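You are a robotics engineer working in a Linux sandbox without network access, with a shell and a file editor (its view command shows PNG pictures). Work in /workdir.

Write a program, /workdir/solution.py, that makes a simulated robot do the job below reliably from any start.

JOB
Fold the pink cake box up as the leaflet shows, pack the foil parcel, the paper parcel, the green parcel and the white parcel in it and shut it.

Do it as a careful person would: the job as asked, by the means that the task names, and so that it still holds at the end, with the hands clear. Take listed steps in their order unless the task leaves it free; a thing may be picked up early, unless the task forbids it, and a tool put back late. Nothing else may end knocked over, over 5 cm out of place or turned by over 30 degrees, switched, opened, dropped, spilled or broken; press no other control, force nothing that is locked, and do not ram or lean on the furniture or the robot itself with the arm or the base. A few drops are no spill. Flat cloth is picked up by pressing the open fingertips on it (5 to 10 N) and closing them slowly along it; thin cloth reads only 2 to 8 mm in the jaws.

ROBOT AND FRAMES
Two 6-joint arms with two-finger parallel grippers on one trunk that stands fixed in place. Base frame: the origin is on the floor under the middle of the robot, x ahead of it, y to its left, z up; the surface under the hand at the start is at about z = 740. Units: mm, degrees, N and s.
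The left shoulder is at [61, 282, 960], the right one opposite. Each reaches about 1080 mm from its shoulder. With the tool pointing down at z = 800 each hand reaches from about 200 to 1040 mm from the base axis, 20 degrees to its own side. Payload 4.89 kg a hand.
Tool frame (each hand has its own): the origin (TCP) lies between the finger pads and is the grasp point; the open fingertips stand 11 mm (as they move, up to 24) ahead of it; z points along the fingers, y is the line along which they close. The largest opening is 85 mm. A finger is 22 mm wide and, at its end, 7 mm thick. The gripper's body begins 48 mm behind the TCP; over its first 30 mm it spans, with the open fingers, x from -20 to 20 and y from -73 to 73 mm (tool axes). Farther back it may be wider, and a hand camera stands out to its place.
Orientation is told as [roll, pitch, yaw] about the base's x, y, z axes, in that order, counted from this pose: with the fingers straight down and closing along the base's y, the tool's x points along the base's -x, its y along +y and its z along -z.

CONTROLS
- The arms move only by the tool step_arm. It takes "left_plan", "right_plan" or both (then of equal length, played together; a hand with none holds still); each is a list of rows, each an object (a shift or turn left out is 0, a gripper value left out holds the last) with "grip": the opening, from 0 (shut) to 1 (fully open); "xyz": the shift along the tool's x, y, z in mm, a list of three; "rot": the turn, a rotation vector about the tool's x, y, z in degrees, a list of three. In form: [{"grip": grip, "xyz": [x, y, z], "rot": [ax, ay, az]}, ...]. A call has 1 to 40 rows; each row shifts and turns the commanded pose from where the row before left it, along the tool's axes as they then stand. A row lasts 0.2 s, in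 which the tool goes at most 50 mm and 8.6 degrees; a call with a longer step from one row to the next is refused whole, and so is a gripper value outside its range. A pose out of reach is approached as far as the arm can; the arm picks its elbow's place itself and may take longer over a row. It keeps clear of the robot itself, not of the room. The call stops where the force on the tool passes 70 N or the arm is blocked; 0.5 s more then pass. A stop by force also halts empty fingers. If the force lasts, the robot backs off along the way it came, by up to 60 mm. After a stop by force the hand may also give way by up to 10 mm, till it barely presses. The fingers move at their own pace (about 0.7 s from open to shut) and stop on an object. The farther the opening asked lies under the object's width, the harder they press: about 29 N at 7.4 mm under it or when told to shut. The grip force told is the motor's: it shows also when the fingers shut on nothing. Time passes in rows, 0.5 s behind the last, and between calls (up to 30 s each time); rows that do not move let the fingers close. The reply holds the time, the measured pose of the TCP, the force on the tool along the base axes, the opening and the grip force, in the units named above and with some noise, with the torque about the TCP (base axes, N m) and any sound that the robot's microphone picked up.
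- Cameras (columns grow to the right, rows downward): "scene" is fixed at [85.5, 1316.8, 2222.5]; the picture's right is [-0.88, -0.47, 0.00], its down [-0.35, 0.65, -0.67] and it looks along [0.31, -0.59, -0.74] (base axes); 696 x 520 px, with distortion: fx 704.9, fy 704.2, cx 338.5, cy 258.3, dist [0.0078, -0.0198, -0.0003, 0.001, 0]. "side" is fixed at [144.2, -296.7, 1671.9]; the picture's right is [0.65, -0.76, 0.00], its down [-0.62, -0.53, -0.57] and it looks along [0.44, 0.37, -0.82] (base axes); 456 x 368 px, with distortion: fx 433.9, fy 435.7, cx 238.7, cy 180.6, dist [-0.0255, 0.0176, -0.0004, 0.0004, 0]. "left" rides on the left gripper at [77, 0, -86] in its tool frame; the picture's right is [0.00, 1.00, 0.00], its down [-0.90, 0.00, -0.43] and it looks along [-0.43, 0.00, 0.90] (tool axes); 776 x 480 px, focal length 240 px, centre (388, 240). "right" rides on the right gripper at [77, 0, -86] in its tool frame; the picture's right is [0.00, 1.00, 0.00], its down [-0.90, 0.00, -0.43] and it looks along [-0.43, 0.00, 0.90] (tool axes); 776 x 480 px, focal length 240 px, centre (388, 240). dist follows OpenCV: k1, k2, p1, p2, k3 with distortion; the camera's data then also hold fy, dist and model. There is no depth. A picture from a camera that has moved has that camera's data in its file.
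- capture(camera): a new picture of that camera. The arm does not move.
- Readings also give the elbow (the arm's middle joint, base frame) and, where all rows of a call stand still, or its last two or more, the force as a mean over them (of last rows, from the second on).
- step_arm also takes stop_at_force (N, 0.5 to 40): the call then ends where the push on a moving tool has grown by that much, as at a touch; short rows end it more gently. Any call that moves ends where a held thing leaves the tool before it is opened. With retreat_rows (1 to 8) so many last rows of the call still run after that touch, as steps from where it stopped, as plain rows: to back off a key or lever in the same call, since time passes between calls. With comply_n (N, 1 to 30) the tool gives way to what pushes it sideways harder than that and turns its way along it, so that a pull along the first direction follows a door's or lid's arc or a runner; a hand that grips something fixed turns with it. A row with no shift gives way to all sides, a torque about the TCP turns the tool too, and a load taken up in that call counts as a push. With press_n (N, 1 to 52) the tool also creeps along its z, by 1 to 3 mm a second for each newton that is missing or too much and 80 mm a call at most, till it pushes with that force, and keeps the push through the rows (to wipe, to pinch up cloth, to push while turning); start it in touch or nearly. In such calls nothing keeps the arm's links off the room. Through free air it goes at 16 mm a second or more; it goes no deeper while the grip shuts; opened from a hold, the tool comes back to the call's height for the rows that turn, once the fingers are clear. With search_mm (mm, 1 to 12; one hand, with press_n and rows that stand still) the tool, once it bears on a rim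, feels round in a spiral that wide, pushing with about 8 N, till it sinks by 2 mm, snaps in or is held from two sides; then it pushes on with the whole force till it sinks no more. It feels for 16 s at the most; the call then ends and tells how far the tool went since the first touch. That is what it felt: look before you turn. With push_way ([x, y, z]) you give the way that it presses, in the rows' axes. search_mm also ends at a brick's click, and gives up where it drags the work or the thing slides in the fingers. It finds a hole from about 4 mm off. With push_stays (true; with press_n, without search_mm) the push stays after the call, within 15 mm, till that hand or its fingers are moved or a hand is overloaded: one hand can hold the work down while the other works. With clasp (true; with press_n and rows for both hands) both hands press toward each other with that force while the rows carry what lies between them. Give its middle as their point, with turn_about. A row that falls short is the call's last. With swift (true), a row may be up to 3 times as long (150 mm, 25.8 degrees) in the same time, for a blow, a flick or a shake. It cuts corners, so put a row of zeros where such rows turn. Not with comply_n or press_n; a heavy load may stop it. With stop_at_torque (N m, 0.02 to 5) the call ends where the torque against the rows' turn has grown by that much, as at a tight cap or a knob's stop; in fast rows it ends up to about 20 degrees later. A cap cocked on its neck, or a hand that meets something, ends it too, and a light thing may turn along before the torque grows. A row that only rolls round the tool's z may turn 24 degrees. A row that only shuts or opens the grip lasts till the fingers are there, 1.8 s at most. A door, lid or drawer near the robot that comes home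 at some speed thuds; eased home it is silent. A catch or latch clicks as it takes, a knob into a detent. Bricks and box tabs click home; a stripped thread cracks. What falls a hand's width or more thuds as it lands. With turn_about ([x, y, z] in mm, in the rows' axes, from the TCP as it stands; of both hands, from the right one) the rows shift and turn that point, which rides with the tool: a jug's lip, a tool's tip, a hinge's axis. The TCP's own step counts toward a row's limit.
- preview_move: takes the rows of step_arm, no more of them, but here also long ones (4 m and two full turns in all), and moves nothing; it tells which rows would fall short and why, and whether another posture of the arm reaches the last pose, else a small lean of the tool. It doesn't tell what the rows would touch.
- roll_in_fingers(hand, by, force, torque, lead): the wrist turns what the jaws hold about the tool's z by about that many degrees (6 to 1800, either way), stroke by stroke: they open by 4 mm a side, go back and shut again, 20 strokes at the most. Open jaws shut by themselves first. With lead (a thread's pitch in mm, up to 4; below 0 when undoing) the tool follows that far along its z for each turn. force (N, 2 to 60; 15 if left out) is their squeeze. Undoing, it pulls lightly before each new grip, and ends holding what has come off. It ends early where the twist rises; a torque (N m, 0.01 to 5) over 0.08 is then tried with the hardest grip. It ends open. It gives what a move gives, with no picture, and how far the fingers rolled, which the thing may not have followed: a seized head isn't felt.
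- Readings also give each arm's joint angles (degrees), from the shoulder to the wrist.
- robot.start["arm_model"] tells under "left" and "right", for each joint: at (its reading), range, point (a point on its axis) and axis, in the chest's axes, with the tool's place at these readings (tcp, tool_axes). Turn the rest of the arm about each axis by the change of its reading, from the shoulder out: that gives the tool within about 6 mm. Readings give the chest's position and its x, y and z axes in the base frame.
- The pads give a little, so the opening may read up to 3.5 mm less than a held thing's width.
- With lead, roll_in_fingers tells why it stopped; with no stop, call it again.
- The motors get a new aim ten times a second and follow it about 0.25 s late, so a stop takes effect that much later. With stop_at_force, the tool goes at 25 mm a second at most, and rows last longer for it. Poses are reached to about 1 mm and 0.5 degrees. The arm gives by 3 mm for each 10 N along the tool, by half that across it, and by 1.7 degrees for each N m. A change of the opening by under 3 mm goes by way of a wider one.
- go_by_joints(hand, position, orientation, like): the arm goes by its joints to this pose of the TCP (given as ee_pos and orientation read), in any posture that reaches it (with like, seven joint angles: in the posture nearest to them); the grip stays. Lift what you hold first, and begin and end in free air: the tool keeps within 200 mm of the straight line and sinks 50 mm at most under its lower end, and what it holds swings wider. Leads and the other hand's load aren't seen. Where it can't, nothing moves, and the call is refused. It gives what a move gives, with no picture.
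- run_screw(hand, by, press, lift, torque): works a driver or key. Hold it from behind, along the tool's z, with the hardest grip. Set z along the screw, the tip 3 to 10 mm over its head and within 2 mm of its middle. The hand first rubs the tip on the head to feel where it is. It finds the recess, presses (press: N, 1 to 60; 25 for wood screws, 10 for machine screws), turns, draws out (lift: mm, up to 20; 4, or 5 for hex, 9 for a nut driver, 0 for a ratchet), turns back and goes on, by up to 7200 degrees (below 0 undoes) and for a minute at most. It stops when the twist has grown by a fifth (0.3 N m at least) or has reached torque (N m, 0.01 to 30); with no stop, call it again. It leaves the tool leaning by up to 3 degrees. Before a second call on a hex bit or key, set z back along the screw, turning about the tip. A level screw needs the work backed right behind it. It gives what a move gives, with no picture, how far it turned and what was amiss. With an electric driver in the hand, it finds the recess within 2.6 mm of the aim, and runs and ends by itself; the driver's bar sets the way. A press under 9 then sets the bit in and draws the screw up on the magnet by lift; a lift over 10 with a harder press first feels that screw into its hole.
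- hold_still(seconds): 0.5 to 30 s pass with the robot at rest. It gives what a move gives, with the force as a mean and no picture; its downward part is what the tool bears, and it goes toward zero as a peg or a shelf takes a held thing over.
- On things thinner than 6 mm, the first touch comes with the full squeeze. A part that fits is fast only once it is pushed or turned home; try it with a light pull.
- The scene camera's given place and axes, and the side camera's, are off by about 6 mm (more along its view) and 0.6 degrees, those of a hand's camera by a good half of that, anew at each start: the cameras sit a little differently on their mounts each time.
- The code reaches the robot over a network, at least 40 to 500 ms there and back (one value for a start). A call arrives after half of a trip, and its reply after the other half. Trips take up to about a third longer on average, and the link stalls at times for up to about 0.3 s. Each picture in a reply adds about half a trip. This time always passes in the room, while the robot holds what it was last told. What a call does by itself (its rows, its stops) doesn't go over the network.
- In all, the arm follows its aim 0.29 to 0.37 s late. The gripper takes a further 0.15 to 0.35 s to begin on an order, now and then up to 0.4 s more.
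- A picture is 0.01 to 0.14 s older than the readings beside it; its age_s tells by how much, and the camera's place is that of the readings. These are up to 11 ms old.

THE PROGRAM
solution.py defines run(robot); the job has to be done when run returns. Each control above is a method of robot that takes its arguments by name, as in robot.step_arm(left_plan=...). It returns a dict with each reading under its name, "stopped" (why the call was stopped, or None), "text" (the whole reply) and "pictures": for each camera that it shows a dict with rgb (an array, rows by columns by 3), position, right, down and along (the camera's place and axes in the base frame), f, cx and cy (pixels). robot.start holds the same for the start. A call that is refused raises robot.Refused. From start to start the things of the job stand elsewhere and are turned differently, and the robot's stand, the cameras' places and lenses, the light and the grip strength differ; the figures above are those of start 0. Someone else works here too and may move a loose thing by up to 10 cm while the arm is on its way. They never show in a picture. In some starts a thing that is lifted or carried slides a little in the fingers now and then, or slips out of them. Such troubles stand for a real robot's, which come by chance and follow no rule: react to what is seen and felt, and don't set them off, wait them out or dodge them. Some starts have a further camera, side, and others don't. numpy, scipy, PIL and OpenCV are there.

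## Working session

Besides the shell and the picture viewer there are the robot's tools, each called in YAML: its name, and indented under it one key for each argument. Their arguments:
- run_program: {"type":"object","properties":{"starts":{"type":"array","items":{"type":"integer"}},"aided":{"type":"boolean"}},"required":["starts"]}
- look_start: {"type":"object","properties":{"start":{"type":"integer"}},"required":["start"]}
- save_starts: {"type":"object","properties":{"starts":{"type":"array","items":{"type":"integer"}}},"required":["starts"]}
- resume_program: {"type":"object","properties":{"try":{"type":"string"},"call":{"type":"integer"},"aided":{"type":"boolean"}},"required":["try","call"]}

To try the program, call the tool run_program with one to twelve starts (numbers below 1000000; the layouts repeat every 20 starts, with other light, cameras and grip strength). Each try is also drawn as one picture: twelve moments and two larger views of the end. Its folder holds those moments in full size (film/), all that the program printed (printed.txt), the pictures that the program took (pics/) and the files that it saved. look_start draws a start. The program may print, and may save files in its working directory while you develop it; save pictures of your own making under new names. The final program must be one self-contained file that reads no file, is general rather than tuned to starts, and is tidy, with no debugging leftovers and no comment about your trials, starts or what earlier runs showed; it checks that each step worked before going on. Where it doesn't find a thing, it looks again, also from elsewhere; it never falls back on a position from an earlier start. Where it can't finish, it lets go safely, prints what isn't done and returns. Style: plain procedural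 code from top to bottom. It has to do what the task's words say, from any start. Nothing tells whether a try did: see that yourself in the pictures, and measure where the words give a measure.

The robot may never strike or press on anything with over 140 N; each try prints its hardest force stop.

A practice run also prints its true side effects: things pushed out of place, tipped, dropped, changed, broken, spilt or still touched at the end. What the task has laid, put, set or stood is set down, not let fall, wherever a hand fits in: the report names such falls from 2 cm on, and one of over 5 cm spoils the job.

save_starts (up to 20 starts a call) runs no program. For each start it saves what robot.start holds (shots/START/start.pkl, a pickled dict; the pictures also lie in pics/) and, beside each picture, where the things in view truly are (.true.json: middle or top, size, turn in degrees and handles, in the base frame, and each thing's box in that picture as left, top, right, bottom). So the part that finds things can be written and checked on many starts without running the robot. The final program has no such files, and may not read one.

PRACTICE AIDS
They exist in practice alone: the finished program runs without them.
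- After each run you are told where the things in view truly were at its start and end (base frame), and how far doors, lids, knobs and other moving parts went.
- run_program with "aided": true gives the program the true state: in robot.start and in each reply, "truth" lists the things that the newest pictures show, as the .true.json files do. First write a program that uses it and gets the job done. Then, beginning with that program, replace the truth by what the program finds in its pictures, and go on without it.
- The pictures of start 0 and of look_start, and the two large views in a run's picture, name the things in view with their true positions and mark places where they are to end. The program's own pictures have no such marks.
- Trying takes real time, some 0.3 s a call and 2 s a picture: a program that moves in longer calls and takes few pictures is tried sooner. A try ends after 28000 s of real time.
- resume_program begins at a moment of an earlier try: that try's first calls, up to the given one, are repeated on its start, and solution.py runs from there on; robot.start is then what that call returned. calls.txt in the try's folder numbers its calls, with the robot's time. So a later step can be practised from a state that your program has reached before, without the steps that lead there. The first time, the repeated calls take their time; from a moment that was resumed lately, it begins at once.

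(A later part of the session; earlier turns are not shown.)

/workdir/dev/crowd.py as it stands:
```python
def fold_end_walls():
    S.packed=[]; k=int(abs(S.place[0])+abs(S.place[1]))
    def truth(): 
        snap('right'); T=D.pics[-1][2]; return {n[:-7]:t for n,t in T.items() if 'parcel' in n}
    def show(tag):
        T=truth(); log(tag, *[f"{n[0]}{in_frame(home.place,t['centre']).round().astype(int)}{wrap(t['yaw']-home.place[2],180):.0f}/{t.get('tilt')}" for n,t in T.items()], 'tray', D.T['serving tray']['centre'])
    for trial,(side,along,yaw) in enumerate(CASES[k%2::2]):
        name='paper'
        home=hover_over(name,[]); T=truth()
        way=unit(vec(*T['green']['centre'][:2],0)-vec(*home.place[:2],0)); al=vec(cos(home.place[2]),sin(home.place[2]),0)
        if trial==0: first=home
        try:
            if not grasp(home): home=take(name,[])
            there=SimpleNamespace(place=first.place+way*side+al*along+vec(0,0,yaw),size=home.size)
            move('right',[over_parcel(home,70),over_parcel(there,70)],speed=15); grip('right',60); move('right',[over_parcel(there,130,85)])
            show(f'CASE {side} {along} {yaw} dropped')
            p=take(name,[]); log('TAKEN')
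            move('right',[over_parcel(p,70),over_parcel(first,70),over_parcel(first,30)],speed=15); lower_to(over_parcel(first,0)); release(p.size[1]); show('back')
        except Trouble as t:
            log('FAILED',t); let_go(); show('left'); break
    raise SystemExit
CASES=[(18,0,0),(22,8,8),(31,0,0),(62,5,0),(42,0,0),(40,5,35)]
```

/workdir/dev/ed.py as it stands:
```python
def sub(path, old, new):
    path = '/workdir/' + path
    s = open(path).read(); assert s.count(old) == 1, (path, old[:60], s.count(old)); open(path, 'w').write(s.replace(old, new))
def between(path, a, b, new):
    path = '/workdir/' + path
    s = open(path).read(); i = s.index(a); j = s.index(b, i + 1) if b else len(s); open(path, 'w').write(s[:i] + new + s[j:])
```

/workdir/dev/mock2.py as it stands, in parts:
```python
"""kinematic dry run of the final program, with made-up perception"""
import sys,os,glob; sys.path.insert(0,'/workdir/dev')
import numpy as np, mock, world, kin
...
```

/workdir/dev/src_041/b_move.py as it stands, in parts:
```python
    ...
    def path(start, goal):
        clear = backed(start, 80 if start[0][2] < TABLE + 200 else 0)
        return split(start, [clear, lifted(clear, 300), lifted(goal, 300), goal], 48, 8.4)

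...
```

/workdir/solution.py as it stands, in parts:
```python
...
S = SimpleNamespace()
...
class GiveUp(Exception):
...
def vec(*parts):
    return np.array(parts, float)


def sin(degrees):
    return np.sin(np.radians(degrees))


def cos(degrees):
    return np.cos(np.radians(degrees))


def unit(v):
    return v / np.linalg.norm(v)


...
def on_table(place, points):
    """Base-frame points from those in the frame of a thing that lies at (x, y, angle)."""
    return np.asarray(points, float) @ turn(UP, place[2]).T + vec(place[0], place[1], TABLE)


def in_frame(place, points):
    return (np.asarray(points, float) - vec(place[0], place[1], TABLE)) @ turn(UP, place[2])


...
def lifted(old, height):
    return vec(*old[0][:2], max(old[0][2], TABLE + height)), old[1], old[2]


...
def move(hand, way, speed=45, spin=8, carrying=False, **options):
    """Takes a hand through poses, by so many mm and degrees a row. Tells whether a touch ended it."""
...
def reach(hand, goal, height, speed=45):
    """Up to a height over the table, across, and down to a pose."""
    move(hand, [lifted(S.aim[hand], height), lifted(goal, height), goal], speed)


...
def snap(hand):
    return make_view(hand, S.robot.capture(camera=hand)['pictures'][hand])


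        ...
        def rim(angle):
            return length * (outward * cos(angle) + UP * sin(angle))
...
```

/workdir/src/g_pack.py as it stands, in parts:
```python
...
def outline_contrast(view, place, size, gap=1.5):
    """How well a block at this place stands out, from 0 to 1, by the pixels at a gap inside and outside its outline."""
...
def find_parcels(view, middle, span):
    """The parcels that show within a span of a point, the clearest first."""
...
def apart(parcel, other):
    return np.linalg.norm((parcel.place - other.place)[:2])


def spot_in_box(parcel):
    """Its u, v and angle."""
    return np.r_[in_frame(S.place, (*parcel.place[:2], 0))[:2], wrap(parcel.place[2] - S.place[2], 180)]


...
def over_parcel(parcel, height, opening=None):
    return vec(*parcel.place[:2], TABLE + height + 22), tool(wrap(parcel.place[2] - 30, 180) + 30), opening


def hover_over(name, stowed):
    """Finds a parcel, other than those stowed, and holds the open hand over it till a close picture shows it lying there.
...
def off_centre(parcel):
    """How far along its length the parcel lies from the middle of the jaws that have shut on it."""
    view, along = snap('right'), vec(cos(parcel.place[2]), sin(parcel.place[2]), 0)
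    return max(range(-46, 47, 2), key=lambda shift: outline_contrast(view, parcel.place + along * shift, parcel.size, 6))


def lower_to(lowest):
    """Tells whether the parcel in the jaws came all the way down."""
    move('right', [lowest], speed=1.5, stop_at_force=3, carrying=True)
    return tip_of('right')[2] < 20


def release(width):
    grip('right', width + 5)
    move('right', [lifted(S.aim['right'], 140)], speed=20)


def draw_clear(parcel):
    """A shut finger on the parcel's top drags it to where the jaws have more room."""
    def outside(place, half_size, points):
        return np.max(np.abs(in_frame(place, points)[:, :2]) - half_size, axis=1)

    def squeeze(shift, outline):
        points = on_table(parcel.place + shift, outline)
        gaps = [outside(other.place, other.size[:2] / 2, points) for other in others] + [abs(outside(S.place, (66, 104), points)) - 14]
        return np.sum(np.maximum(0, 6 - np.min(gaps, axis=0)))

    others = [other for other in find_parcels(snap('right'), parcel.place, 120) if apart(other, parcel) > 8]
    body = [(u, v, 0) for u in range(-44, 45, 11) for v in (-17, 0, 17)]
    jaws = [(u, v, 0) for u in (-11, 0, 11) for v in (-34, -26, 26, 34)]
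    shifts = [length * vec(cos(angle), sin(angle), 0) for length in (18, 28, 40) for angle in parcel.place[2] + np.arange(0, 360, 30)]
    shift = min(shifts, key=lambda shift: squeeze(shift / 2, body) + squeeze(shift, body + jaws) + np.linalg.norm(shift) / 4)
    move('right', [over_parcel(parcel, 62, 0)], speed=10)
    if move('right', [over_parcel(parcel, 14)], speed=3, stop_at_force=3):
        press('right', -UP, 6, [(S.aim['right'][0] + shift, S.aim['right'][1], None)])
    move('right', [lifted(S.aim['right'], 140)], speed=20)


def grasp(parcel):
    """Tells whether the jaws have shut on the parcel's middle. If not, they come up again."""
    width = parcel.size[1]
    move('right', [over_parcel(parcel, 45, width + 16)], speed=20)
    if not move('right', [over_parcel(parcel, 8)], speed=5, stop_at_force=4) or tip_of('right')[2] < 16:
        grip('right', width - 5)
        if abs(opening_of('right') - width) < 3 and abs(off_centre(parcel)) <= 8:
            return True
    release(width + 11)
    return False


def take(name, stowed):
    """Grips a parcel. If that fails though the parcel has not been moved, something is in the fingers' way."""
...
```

```bash
cd /workdir; cat > /tmp/e5.py <<'E'
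import sys; sys.path.insert(0,'/workdir/dev')
from ed import *
between('src/g_pack.py','def draw_clear(','def grasp(','''def shove(parcel, toward):
    """A shut finger pushes a parcel lengthwise, the way nearer to a direction, as far as the tray's rim. Tells which way."""
    def behind(distance, height):
        position, axes, _ = over_parcel(parcel, height + 2)
        return position - way * distance, axes, 0

    way = lengthwise(parcel) * np.copysign(1, lengthwise(parcel) @ toward)
    reach('right', behind(65, 55), 140, speed=25)
    if not move('right', [behind(65, 14)], speed=5, stop_at_force=4):
        move('right', [behind(22, 14)], speed=3, stop_at_force=2)
    move('right', [lifted(S.aim['right'], 140)], speed=20)
    return way


def make_way(parcel):
    """Pushes a parcel and the neighbour that lies in the fingers' way past each other."""
    fingers = on_table(parcel.place, [(0, v, 0) for v in (-30, 30)])
    for other in find_parcels(snap('right'), parcel.place, 120):
        gap = np.max(np.abs(in_frame(other.place, fingers) / other.size)[:, :2], axis=1).min()
        if apart(other, parcel) > 8 and gap < 0.7:
            shove(other, -shove(parcel, (parcel.place - other.place) * (1, 1, 0)))
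            return


''')
sub('src/g_pack.py','draw_clear(parcel)','make_way(parcel)')
sub('src/g_pack.py','''    view, along = snap('right'), vec(cos(parcel.place[2]), sin(parcel.place[2]), 0)
    return max(range(-46, 47, 2), key=lambda shift: outline_contrast(view, parcel.place + along * shift, parcel.size, 6))''',
'''    view = snap('right')
    return max(range(-46, 47, 2), key=lambda shift: outline_contrast(view, parcel.place + lengthwise(parcel) * shift, parcel.size, 6))''')
sub('src/g_pack.py','def spot_in_box(','''def lengthwise(parcel):
    return vec(cos(parcel.place[2]), sin(parcel.place[2]), 0)


def spot_in_box(''')
s=open('/workdir/dev/crowd.py').read()
s=s.replace("CASES[k%2::2]","CASES[k%3::3]").replace("CASES=[(18,0,0),(22,8,8),(31,0,0),(62,5,0),(42,0,0),(40,5,35)]","CASES=[(20,0,0),(22,8,8),(18,-10,-10),(33,0,0),(62,5,0),(45,5,35),(45,0,0),(36,15,0),(40,-20,10)]")
s=s.replace("        way=unit(vec(*T['green']['centre'][:2],0)-vec(*home.place[:2],0)); al=vec(cos(home.place[2]),sin(home.place[2]),0)\n        if trial==0: first=home\n",
"        if trial==0: first=home; g0=hover_over('green',[]); home=hover_over(name,[]); way=unit((g0.place-home.place)*(1,1,0)); al=lengthwise(home)\n")
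s=s.replace("release(p.size[1]); show('back')","release(p.size[1]); show('back')\n            p=take('green',[]); move('right',[over_parcel(p,60),over_parcel(g0,60),over_parcel(g0,30)],speed=15); lower_to(over_parcel(g0,0)); release(p.size[1]); show('reset')")
s=s.replace("in_frame(home.place,t['centre'])","in_frame(first.place,t['centre'])").replace("t['yaw']-home.place[2]","t['yaw']-first.place[2]")
open('/workdir/dev/crowd.py','w').write(s)
E
python3 /tmp/e5.py; ./mk; cat dev/crowd.py >> solution.py; python3 -c "import ast;ast.parse(open('/workdir/solution.py').read())"; grep -h "== survey" runs/050_*/log.txt | cut -c1-50; ls -d runs/050_*
```

```text
11 == survey [407.9 171.3 -16.5] err[-0.8  1.   0.
27 == survey [459.9 166.7 -16.5] err[-0.3  0.7  0.
11 == survey [490.3 274.2   6.3] err[-0.2  0.7 -0.
11 == survey [494.7 175.7   2. ] err[ 0.7  1.9 -0.
11 == survey [466.6 246.6  54.5] err[ 0.6 -0.9  0.
11 == survey [550.1 264.3  16.1] err[-0.4 -0.2 -0.
11 == survey [566.6 244.5  98.4] err[ 0.1 -1.  -0.
11 == survey [551.9 243.1 124.7] err[ 0.9 -0.4 -0.
11 == survey [481.2 298.  -12.5] err[-0.6 -0.5  0.
27 == survey [510.3 292.9 -12.6] err[-0.4 -0.6 -0.
11 == survey [421.9 107.7 -34.1] err[-0.6  0.5  0.
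34 == survey [479.  219.8 -35.4] err[-0.5  0.   0.
11 == survey [449.5 219.7 -21. ] err[ 0.  -0.3 -0.
28 == survey [539.  202.5 -20.7] err[-0.5 -0.5 -0.
44 == survey [581.  185.4 -21.2] err[-0.5 -0.6  0.
11 == survey [555.3 186.8 102.6] err[-0.2 -0.7 -0.
11 == survey [556.7 260.9 -26.5] err[-0.8  0.9 -0.
runs/050_start1037
runs/050_start23
runs/050_start48
runs/050_start61
runs/050_start66
runs/050_start67
runs/050_start70
runs/050_start71
runs/050_start73
runs/050_start75
runs/050_start76
runs/050_start79
```

run_program:
  starts: [61,66,67,71]
  aided: true

```text
start 61: the program ran to its end; ended at 285 s after 113 calls; force stops 0; side effects: paper parcel was let fall 3 cm into its place; picture: runs/052_start61/film.png
truly, at the start (base frame, mm): pink cake box middle [466.0, 247.0, 741.0], turned -35.0 degrees; foil parcel middle [748.0, -115.0, 754.0], turned 95.0 degrees; pink cake box inside top [468.0, 251.0, 742.0], turned -35.0 degrees; paper parcel middle [687.0, -122.0, 754.0], turned 94.0 degrees; green parcel middle [625.0, -129.0, 754.0], turned 93.0 degrees; white parcel middle [564.0, -136.0, 754.0], turned 92.0 degrees; pink cake box right lid wing middle [680.0, 337.0, 741.0], turned to 0.0 degrees (shut 90.0, open 0.0); pink cake box right back ear middle [631.0, 249.0, 741.0], turned to 0.0 degrees (shut 90.0, open 0.0); pink cake box lid middle [579.0, 406.0, 741.0], turned to 0.0 degrees (shut 90.0, open 0.0); pink cake box back wall middle [523.0, 327.0, 741.0], turned to -0.0 degrees (shut 90.0, open 0.0); pink cake box right outer wall middle [579.0, 167.0, 741.0], turned to 0.0 degrees (shut 90.0, open 0.0); serving tray middle [656.0, -125.0, 745.0], turned 94.0 degrees; pink cake box tuck flap middle [634.0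, 482.0, 741.0], turned to -0.0 degrees (shut 90.0, open 0.0); pink cake box right wall top middle [606.0, 147.0, 741.0], turned to 0.0 degrees (shut 90.0, open 0.0); pink cake box right inner wall middle [634.0, 128.0, 741.0], turned to 0.0 degrees (shut 90.0, open 0.0); pink cake box left lid wing middle [481.0, 479.0, 741.0], turned to 0.0 degrees (shut 90.0, open 0.0)
truly, at the end (base frame, mm): pink cake box middle [466.0, 247.0, 741.0], turned -35.0 degrees; foil parcel middle [749.0, -112.0, 754.0], turned 95.0 degrees; pink cake box inside top [468.0, 251.0, 742.0], turned -35.0 degrees; paper parcel middle [625.0, -126.0, 774.0], turned 94.0 degrees; green parcel middle [630.0, -163.0, 754.0], turned 94.0 degrees; white parcel middle [564.0, -135.0, 754.0], turned 92.0 degrees; serving tray middle [656.0, -123.0, 745.0], turned 94.0 degrees; pink cake box right front ear middle [518.0, 91.0, 741.0], turned to -0.0 degrees (shut 90.0, open 0.0); pink cake box right inner wall middle [634.0, 128.0, 741.0], turned to 0.0 degrees (shut 90.0, open 0.0); pink cake box right wall top middle [606.0, 147.0, 741.0], turned to 0.0 degrees (shut 90.0, open 0.0); pink cake box right outer wall middle [579.0, 167.0, 741.0], turned to 0.0 degrees (shut 90.0, open 0.0); pink cake box left lid wing middle [481.0, 479.0, 741.0], turned to 0.0 degrees (shut 90.0, open 0.0); blue dish cloth middle [640.0, -498.0, 759.0], its own corners [[735.0, -559.0, 743.0], [688.0, -467.0, 742.0], [603.0, -407.0, 741.0], [598.0, -608.0, 742.0]], 26% lying open; pink cake box front wall middle [409.0, 168.0, 741.0], turned to 0.0 degrees (shut 90.0, open 0.0); pink cake box right back ear middle [631.0, 249.0, 741.0], turned to 0.0 degrees (shut 90.0, open 0.0); pink cake box left back ear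 middle [414.0, 403.0, 741.0], turned to 0.0 degrees (shut 90.0, open 0.0)
truly, parts that move: pink cake box right lid wing turns from 90 (shut) to 0 (open) degrees: 0 at the start, 0 to 0 on the way, 0 at the end; pink cake box right back ear turns from 90 (shut) to 0 (open) degrees: 0 at the start, 0 to 0 on the way, 0 at the end; pink cake box lid turns from 90 (shut) to 0 (open) degrees: 0 at the start, 0 to 0 on the way, 0 at the end; pink cake box back wall turns from 90 (shut) to 0 (open) degrees: -0 at the start, -0 to -0 on the way, -0 at the end; pink cake box right outer wall turns from 90 (shut) to 0 (open) degrees: 0 at the start, 0 to 0 on the way, 0 at the end; pink cake box tuck flap turns from 90 (shut) to 0 (open) degrees: -0 at the start, -0 to -0 on the way, -0 at the end; pink cake box right wall top turns from 90 (shut) to 0 (open) degrees: 0 at the start, 0 to 0 on the way, 0 at the end; pink cake box right inner wall turns from 90 (shut) to 0 (open) degrees: 0 at the start, 0 to 0 on the way, 0 at the end

start 66: the program ran to its end; ended at 237 s after 118 calls; force stops 0; side effects: paper parcel was let fall 5 cm into its place; picture: runs/052_start66/film.png
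truly, at the start (base frame, mm): pink cake box middle [550.0, 264.0, 741.0], turned -74.0 degrees; foil parcel middle [712.0, -103.0, 754.0], turned 132.0 degrees; pink cake box inside top [554.0, 265.0, 742.0], turned -74.0 degrees; paper parcel middle [668.0, -146.0, 754.0], turned 131.0 degrees; green parcel middle [623.0, -189.0, 754.0], turned 130.0 degrees; white parcel middle [578.0, -232.0, 754.0], turned 129.0 degrees; blue dish cloth middle [740.0, -497.0, 759.0], its own corners [[835.0, -558.0, 743.0], [788.0, -466.0, 742.0], [703.0, -406.0, 741.0], [699.0, -608.0, 742.0]], 26% lying open; serving tray middle [645.0, -167.0, 745.0], turned 131.0 degrees; pink cake box back wall middle [645.0, 292.0, 741.0], turned to -0.0 degrees (shut 90.0, open 0.0); pink cake box left outer wall middle [512.0, 397.0, 741.0], turned to 0.0 degrees (shut 90.0, open 0.0); pink cake box left back ear middle [606.0, 419.0, 741.0], turned to 0.0 degrees (shut 90.0, open 0.0); red tea towel middle [508.0, -502.0, 758.0], its own corners [[500.0, -603.0, 741.0], [449.0, -489.0, 743.0], [468.0, -403.0, 745.0], [614.0, -494.0, 741.0]], 21% lying open; pink cake box front wall middle [457.0, 237.0, 741.0], turned to 0.0 degrees (shut 90.0, open 0.0); pink cake box left wall top middle [502.0, 430.0, 741.0], turned to 0.0 degrees (shut 90.0, open 0.0); pink cake box lid middle [737.0, 319.0, 741.0], turned to 0.0 degrees (shut 90.0, open 0.0); pink cake box left front ear middle [420.0, 365.0, 741.0], turned to -0.0 degrees (shut 90.0, open 0.0)
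truly, at the end (base frame, mm): pink cake box middle [550.0, 264.0, 741.0], turned -74.0 degrees; foil parcel middle [711.0, -101.0, 754.0], turned 132.0 degrees; pink cake box inside top [554.0, 265.0, 742.0], turned -74.0 degrees; paper parcel middle [621.0, -185.0, 774.0], turned 131.0 degrees; green parcel middle [626.0, -190.0, 754.0], turned 130.0 degrees; white parcel middle [577.0, -230.0, 754.0], turned 129.0 degrees; serving tray middle [644.0, -165.0, 745.0], turned 131.0 degrees; pink cake box right inner wall middle [608.0, 66.0, 741.0], turned to 0.0 degrees (shut 90.0, open 0.0); pink cake box right wall top middle [599.0, 99.0, 741.0], turned to 0.0 degrees (shut 90.0, open 0.0); pink cake box right outer wall middle [589.0, 132.0, 741.0], turned to 0.0 degrees (shut 90.0, open 0.0); pink cake box right front ear middle [495.0, 109.0, 741.0], turned to -0.0 degrees (shut 90.0, open 0.0); blue dish cloth middle [740.0, -497.0, 759.0], its own corners [[835.0, -558.0, 743.0], [788.0, -466.0, 742.0], [703.0, -406.0, 741.0], [699.0, -608.0, 742.0]], 26% lying open; red tea towel middle [508.0, -502.0, 758.0], its own corners [[500.0, -603.0, 741.0], [449.0, -489.0, 743.0], [468.0, -403.0, 745.0], [614.0, -494.0, 741.0]], 21% lying open; pink cake box right back ear middle [680.0, 164.0, 741.0], turned to 0.0 degrees (shut 90.0, open 0.0); pink cake box left inner wall middle [492.0, 462.0, 741.0], turned to 0.0 degrees (shut 90.0, open 0.0); pink cake box left wall top middle [502.0, 430.0, 741.0], turned to 0.0 degrees (shut 90.0, open 0.0)
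truly, parts that move: pink cake box back wall turns from 90 (shut) to 0 (open) degrees: -0 at the start, -0 to -0 on the way, -0 at the end; pink cake box left outer wall turns from 90 (shut) to 0 (open) degrees: 0 at the start, 0 to 0 on the way, 0 at the end; pink cake box left back ear turns from 90 (shut) to 0 (open) degrees: 0 at the start, 0 to 0 on the way, 0 at the end; pink cake box front wall turns from 90 (shut) to 0 (open) degrees: 0 at the start, 0 to 0 on the way, 0 at the end; pink cake box left wall top turns from 90 (shut) to 0 (open) degrees: 0 at the start, 0 to 0 on the way, 0 at the end; pink cake box lid turns from 90 (shut) to 0 (open) degrees: 0 at the start, 0 to 0 on the way, 0 at the end; pink cake box left front ear turns from 90 (shut) to 0 (open) degrees: -0 at the start, -0 to -0 on the way, -0 at the end; pink cake box left inner wall turns from 90 (shut) to 0 (open) degrees: 0 at the start, 0 to 0 on the way, 0 at the end

start 67: the program ran to its end; ended at 213 s after 114 calls; force stops 0; side effects: cb paper was dropped, not set down; paper parcel was let fall 5 cm into its place; picture: runs/052_start67/film.png
truly, at the start (base frame, mm): pink cake box middle [567.0, 245.0, 741.0], turned 8.0 degrees; foil parcel middle [554.0, -30.0, 754.0], turned 179.0 degrees; pink cake box inside top [566.0, 249.0, 742.0], turned 8.0 degrees; paper parcel middle [555.0, -92.0, 754.0], turned 178.0 degrees; green parcel middle [556.0, -154.0, 754.0], turned 177.0 degrees; white parcel middle [558.0, -216.0, 754.0], turned 176.0 degrees; serving tray middle [555.0, -123.0, 745.0], turned 178.0 degrees; blue dish cloth middle [640.0, -398.0, 759.0], its own corners [[735.0, -459.0, 743.0], [688.0, -367.0, 742.0], [603.0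, -307.0, 741.0], [598.0, -508.0, 742.0]], 26% lying open; pink cake box left outer wall middle [430.0, 225.0, 741.0], turned to 0.0 degrees (shut 90.0, open 0.0); pink cake box left back ear middle [421.0, 321.0, 741.0], turned to 0.0 degrees (shut 90.0, open 0.0); pink cake box back wall middle [552.0, 342.0, 741.0], turned to -0.0 degrees (shut 90.0, open 0.0); pink cake box left wall top middle [396.0, 220.0, 741.0], turned to 0.0 degrees (shut 90.0, open 0.0); pink cake box left front ear middle [449.0, 130.0, 741.0], turned to -0.0 degrees (shut 90.0, open 0.0); pink cake box front wall middle [581.0, 149.0, 741.0], turned to 0.0 degrees (shut 90.0, open 0.0); pink cake box left inner wall middle [363.0, 215.0, 741.0], turned to 0.0 degrees (shut 90.0, open 0.0); pink cake box left lid wing middle [417.0, 423.0, 741.0], turned to 0.0 degrees (shut 90.0, open 0.0)
truly, at the end (base frame, mm): pink cake box middle [567.0, 245.0, 741.0], turned 8.0 degrees; foil parcel middle [555.0, -30.0, 754.0], turned 179.0 degrees; pink cake box inside top [566.0, 249.0, 742.0], turned 8.0 degrees; paper parcel middle [564.0, -155.0, 774.0], turned 179.0 degrees; green parcel middle [563.0, -154.0, 754.0], turned 178.0 degrees; white parcel middle [559.0, -216.0, 754.0], turned 176.0 degrees; pink cake box front wall middle [581.0, 149.0, 741.0], turned to 0.0 degrees (shut 90.0, open 0.0); pink cake box right front ear middle [712.0, 169.0, 741.0], turned to -0.0 degrees (shut 90.0, open 0.0); pink cake box right outer wall middle [703.0, 265.0, 741.0], turned to 0.0 degrees (shut 90.0, open 0.0); pink cake box left front ear middle [449.0, 130.0, 741.0], turned to -0.0 degrees (shut 90.0, open 0.0); pink cake box right wall top middle [737.0, 270.0, 741.0], turned to 0.0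 degrees (shut 90.0, open 0.0); pink cake box right inner wall middle [771.0, 275.0, 741.0], turned to 0.0 degrees (shut 90.0, open 0.0); pink cake box left outer wall middle [430.0, 225.0, 741.0], turned to 0.0 degrees (shut 90.0, open 0.0); pink cake box back wall middle [552.0, 342.0, 741.0], turned to -0.0 degrees (shut 90.0, open 0.0); pink cake box right back ear middle [684.0, 360.0, 741.0], turned to 0.0 degrees (shut 90.0, open 0.0); serving tray middle [556.0, -123.0, 745.0], turned 178.0 degrees
truly, parts that move: pink cake box left outer wall turns from 90 (shut) to 0 (open) degrees: 0 at the start, 0 to 0 on the way, 0 at the end; pink cake box left back ear turns from 90 (shut) to 0 (open) degrees: 0 at the start, 0 to 0 on the way, 0 at the end; pink cake box back wall turns from 90 (shut) to 0 (open) degrees: -0 at the start, -0 to -0 on the way, -0 at the end; pink cake box left wall top turns from 90 (shut) to 0 (open) degrees: 0 at the start, 0 to 0 on the way, 0 at the end; pink cake box left front ear turns from 90 (shut) to 0 (open) degrees: -0 at the start, -0 to -0 on the way, -0 at the end; pink cake box front wall turns from 90 (shut) to 0 (open) degrees: 0 at the start, 0 to 0 on the way, 0 at the end; pink cake box left inner wall turns from 90 (shut) to 0 (open) degrees: 0 at the start, 0 to 0 on the way, 0 at the end; pink cake box left lid wing turns from 90 (shut) to 0 (open) degrees: 0 at the start, 0 to 0 on the way, 0 at the end

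start 71: the program ran to its end; ended at 198 s after 107 calls; force stops 0; side effects: cb paper was dropped, not set down; paper parcel was let fall 5 cm into its place; picture: runs/052_start71/film.png
truly, at the start (base frame, mm): pink cake box middle [482.0, 299.0, 741.0], turned -103.0 degrees; foil parcel middle [565.0, -64.0, 754.0], turned 171.0 degrees; pink cake box inside top [486.0, 298.0, 742.0], turned -103.0 degrees; paper parcel middle [557.0, -126.0, 754.0], turned 170.0 degrees; green parcel middle [549.0, -187.0, 754.0], turned 169.0 degrees; white parcel middle [541.0, -249.0, 754.0], turned 168.0 degrees; pink cake box right back ear middle [547.0, 148.0, 741.0], turned to 0.0 degrees (shut 90.0, open 0.0); pink cake box right outer wall middle [452.0, 164.0, 741.0], turned to 0.0 degrees (shut 90.0, open 0.0); pink cake box back wall middle [578.0, 277.0, 741.0], turned to -0.0 degrees (shut 90.0, open 0.0); pink cake box right wall top middle [444.0, 130.0, 741.0], turned to 0.0 degrees (shut 90.0, open 0.0); pink cake box right inner wall middle [437.0, 97.0, 741.0], turned to 0.0 degrees (shut 90.0, open 0.0); pink cake box right lid wing middle [648.0, 137.0, 741.0], turned to 0.0 degrees (shut 90.0, open 0.0); pink cake box lid middle [672.0, 256.0, 741.0], turned to 0.0 degrees (shut 90.0, open 0.0); pink cake box right front ear middle [359.0, 190.0, 741.0], turned to -0.0 degrees (shut 90.0, open 0.0); pink cake box front wall middle [386.0, 320.0, 741.0], turned to 0.0 degrees (shut 90.0, open 0.0); pink cake box left back ear middle [605.0, 408.0, 741.0], turned to 0.0 degrees (shut 90.0, open 0.0)
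truly, at the end (base frame, mm): pink cake box middle [482.0, 299.0, 741.0], turned -103.0 degrees; foil parcel middle [567.0, -64.0, 754.0], turned 171.0 degrees; pink cake box inside top [486.0, 298.0, 742.0], turned -103.0 degrees; paper parcel middle [546.0, -171.0, 774.0], turned -156.0 degrees; green parcel middle [550.0, -187.0, 754.0], turned 169.0 degrees; white parcel middle [542.0, -249.0, 754.0], turned 168.0 degrees; serving tray middle [554.0, -157.0, 745.0], turned 170.0 degrees; pink cake box left inner wall middle [527.0, 500.0, 741.0], turned to 0.0 degrees (shut 90.0, open 0.0); pink cake box right lid wing middle [648.0, 137.0, 741.0], turned to 0.0 degrees (shut 90.0, open 0.0); pink cake box left wall top middle [519.0, 467.0, 741.0], turned to 0.0 degrees (shut 90.0, open 0.0); pink cake box left front ear middle [417.0, 449.0, 741.0], turned to -0.0 degrees (shut 90.0, open 0.0); pink cake box left outer wall middle [512.0, 433.0, 741.0], turned to 0.0 degrees (shut 90.0, open 0.0); blue dish cloth middle [690.0, -448.0, 759.0], its own corners [[785.0, -509.0, 743.0], [738.0, -417.0, 742.0], [653.0, -357.0, 741.0], [648.0, -558.0, 742.0]], 26% lying open; pink cake box right back ear middle [547.0, 148.0, 741.0], turned to 0.0 degrees (shut 90.0, open 0.0)
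truly, parts that move: pink cake box right back ear turns from 90 (shut) to 0 (open) degrees: 0 at the start, 0 to 0 on the way, 0 at the end; pink cake box right outer wall turns from 90 (shut) to 0 (open) degrees: 0 at the start, 0 to 0 on the way, 0 at the end; pink cake box back wall turns from 90 (shut) to 0 (open) degrees: -0 at the start, -0 to -0 on the way, -0 at the end; pink cake box right wall top turns from 90 (shut) to 0 (open) degrees: 0 at the start, 0 to 0 on the way, 0 at the end; pink cake box right inner wall turns from 90 (shut) to 0 (open) degrees: 0 at the start, 0 to 0 on the way, 0 at the end; pink cake box right lid wing turns from 90 (shut) to 0 (open) degrees: 0 at the start, 0 to 0 on the way, 0 at the end; pink cake box lid turns from 90 (shut) to 0 (open) degrees: 0 at the start, 0 to 0 on the way, 0 at the end; pink cake box right front ear turns from 90 (shut) to 0 (open) degrees: -0 at the start, -0 to -0 on the way, -0 at the end
```

```bash
cd /workdir; grep -E "CASE|TAKEN|back|reset|FAILED" runs/052_start*/log.txt | cut -c1-220 | head -60; wc -l src/*; cat mk
```

```text
runs/052_start61/log.txt:CASE 22 8 8 dropped f[  3 -62  14]1/0 p[13 18 14]1/0 g[-2 62 14]-1/0 w[ -5 123  14]-2/0 tray [656.0, -125.0, 745.0]
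runs/052_start61/log.txt:TAKEN
runs/052_start61/log.txt:back f[  6 -63  14]1/0 p[ 1  1 14]-0/0 g[-35  62  14]-0/0 w[ -4 123  14]-2/0 tray [656.0, -123.0, 745.0]
runs/052_start61/log.txt:reset f[  6 -63  14]1/0 p[ 1  1 14]-0/0 g[-36  60  14]-0/0 w[ -4 123  14]-2/0 tray [656.0, -123.0, 745.0]
runs/052_start61/log.txt:CASE 62 5 0 dropped f[  6 -63  14]1/0 p[ 1 62 34]-0/0 g[-36  60  14]-0/0 w[ -4 123  14]-2/0 tray [656.0, -123.0, 745.0]
runs/052_start61/log.txt:FAILED the paper parcel was not found
runs/052_start66/log.txt:CASE 22 8 8 dropped f[  4 -60  14]1/0 p[ 7 21 14]6/0 g[-3 63 14]-1/0 w[ -6 125  14]-2/0 tray [645.0, -167.0, 745.0]
runs/052_start66/log.txt:TAKEN
runs/052_start66/log.txt:back f[  6 -61  14]1/0 p[ 0  0 14]-0/0 g[-33  65  14]-2/0 w[ -4 125  14]-2/0 tray [644.0, -165.0, 745.0]
runs/052_start66/log.txt:reset f[  6 -61  14]1/0 p[ 0  0 14]-0/0 g[-6 62 14]-1/0 w[ -4 125  14]-2/0 tray [644.0, -165.0, 745.0]
runs/052_start66/log.txt:CASE 62 5 0 dropped f[  6 -61  14]1/0 p[ 2 62 34]-0/0 g[-6 62 14]-1/0 w[ -4 125  14]-2/0 tray [644.0, -165.0, 745.0]
runs/052_start66/log.txt:FAILED the paper parcel was not found
runs/052_start67/log.txt:CASE 22 8 8 dropped f[-3 62 14]1/0 p[  5 -17  14]2/0 g[  3 -62  14]-0/0 w[   6 -124   14]-2/0 tray [555.0, -123.0, 745.0]
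runs/052_start67/log.txt:TAKEN
runs/052_start67/log.txt:back f[-2 62 14]1/0 p[ 0  0 14]-0/0 g[-28 -62  14]-1/0 w[   7 -124   14]-2/0 tray [556.0, -123.0, 745.0]
runs/052_start67/log.txt:reset f[-2 62 14]1/0 p[ 0  0 14]-0/0 g[ 10 -62  14]-0/0 w[   7 -124   14]-2/0 tray [556.0, -123.0, 745.0]
runs/052_start67/log.txt:CASE 62 5 0 dropped f[-2 62 14]1/0 p[ 11 -63  34]1/0 g[ 10 -62  14]-0/0 w[   7 -124   14]-2/0 tray [556.0, -123.0, 745.0]
runs/052_start67/log.txt:FAILED the arms are blocked
runs/052_start71/log.txt:CASE 18 -10 -10 dropped f[  5 -62  14]1/0 p[-10  18  14]-10/0 g[-2 62 14]-1/0 w[ -5 124  14]-2/0 tray [552.0, -156.0, 745.0]
runs/052_start71/log.txt:TAKEN
runs/052_start71/log.txt:back f[  3 -63  14]1/0 p[ 0  0 14]-1/0 g[30 62 14]-1/0 w[ -6 124  14]-2/0 tray [554.0, -157.0, 745.0]
runs/052_start71/log.txt:reset f[  3 -63  14]1/0 p[ 0  0 14]-1/0 g[-3 61 14]-1/0 w[ -6 124  14]-2/0 tray [554.0, -157.0, 745.0]
runs/052_start71/log.txt:CASE 45 5 35 dropped f[  3 -63  14]1/0 p[ 4 46 34]34/0 g[-3 61 14]-1/0 w[ -6 124  14]-2/0 tray [554.0, -157.0, 745.0]
runs/052_start71/log.txt:FAILED the paper parcel was not found
  123 src/a_base.py
  211 src/b_move.py
  115 src/c_see.py
   67 src/d_room.py
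   77 src/e_look.py
  399 src/f_fold.py
  259 src/g_pack.py
  120 src/h_run.py
 1371 total
#!/usr/bin/env python3
"""mk final | mk [truth] [stop=K] [from=RUN:K]"""
import sys, glob, pickle, base64, zlib
src = ''.join(open(f).read() for f in sorted(glob.glob('/workdir/src/*.py')))
A = dict((a.split('=') + [''])[:2] for a in sys.argv[1:])
if 'final' not in A:
    resume, n = None, 0
    if 'from' in A:
        run, k = A['from'].split(':'); f = open(glob.glob(f'/workdir/runs/{run}*/states.pkl')[0], 'rb')
        while True:
            kk, n, what, state, T = pickle.load(f)
            if kk == int(k): break
        resume = (kk, base64.b64encode(zlib.compress(pickle.dumps((state, T)))).decode()); print('resume at call', n, what)
    src += f"\n\nFROM, USE_TRUTH, STOP = {n}, {'truth' in A}, {A.get('stop')}\nRESUME = {resume!r}\n" + open('/workdir/dev/hook.py').read()
open('/workdir/solution.py', 'w').write(src)
```

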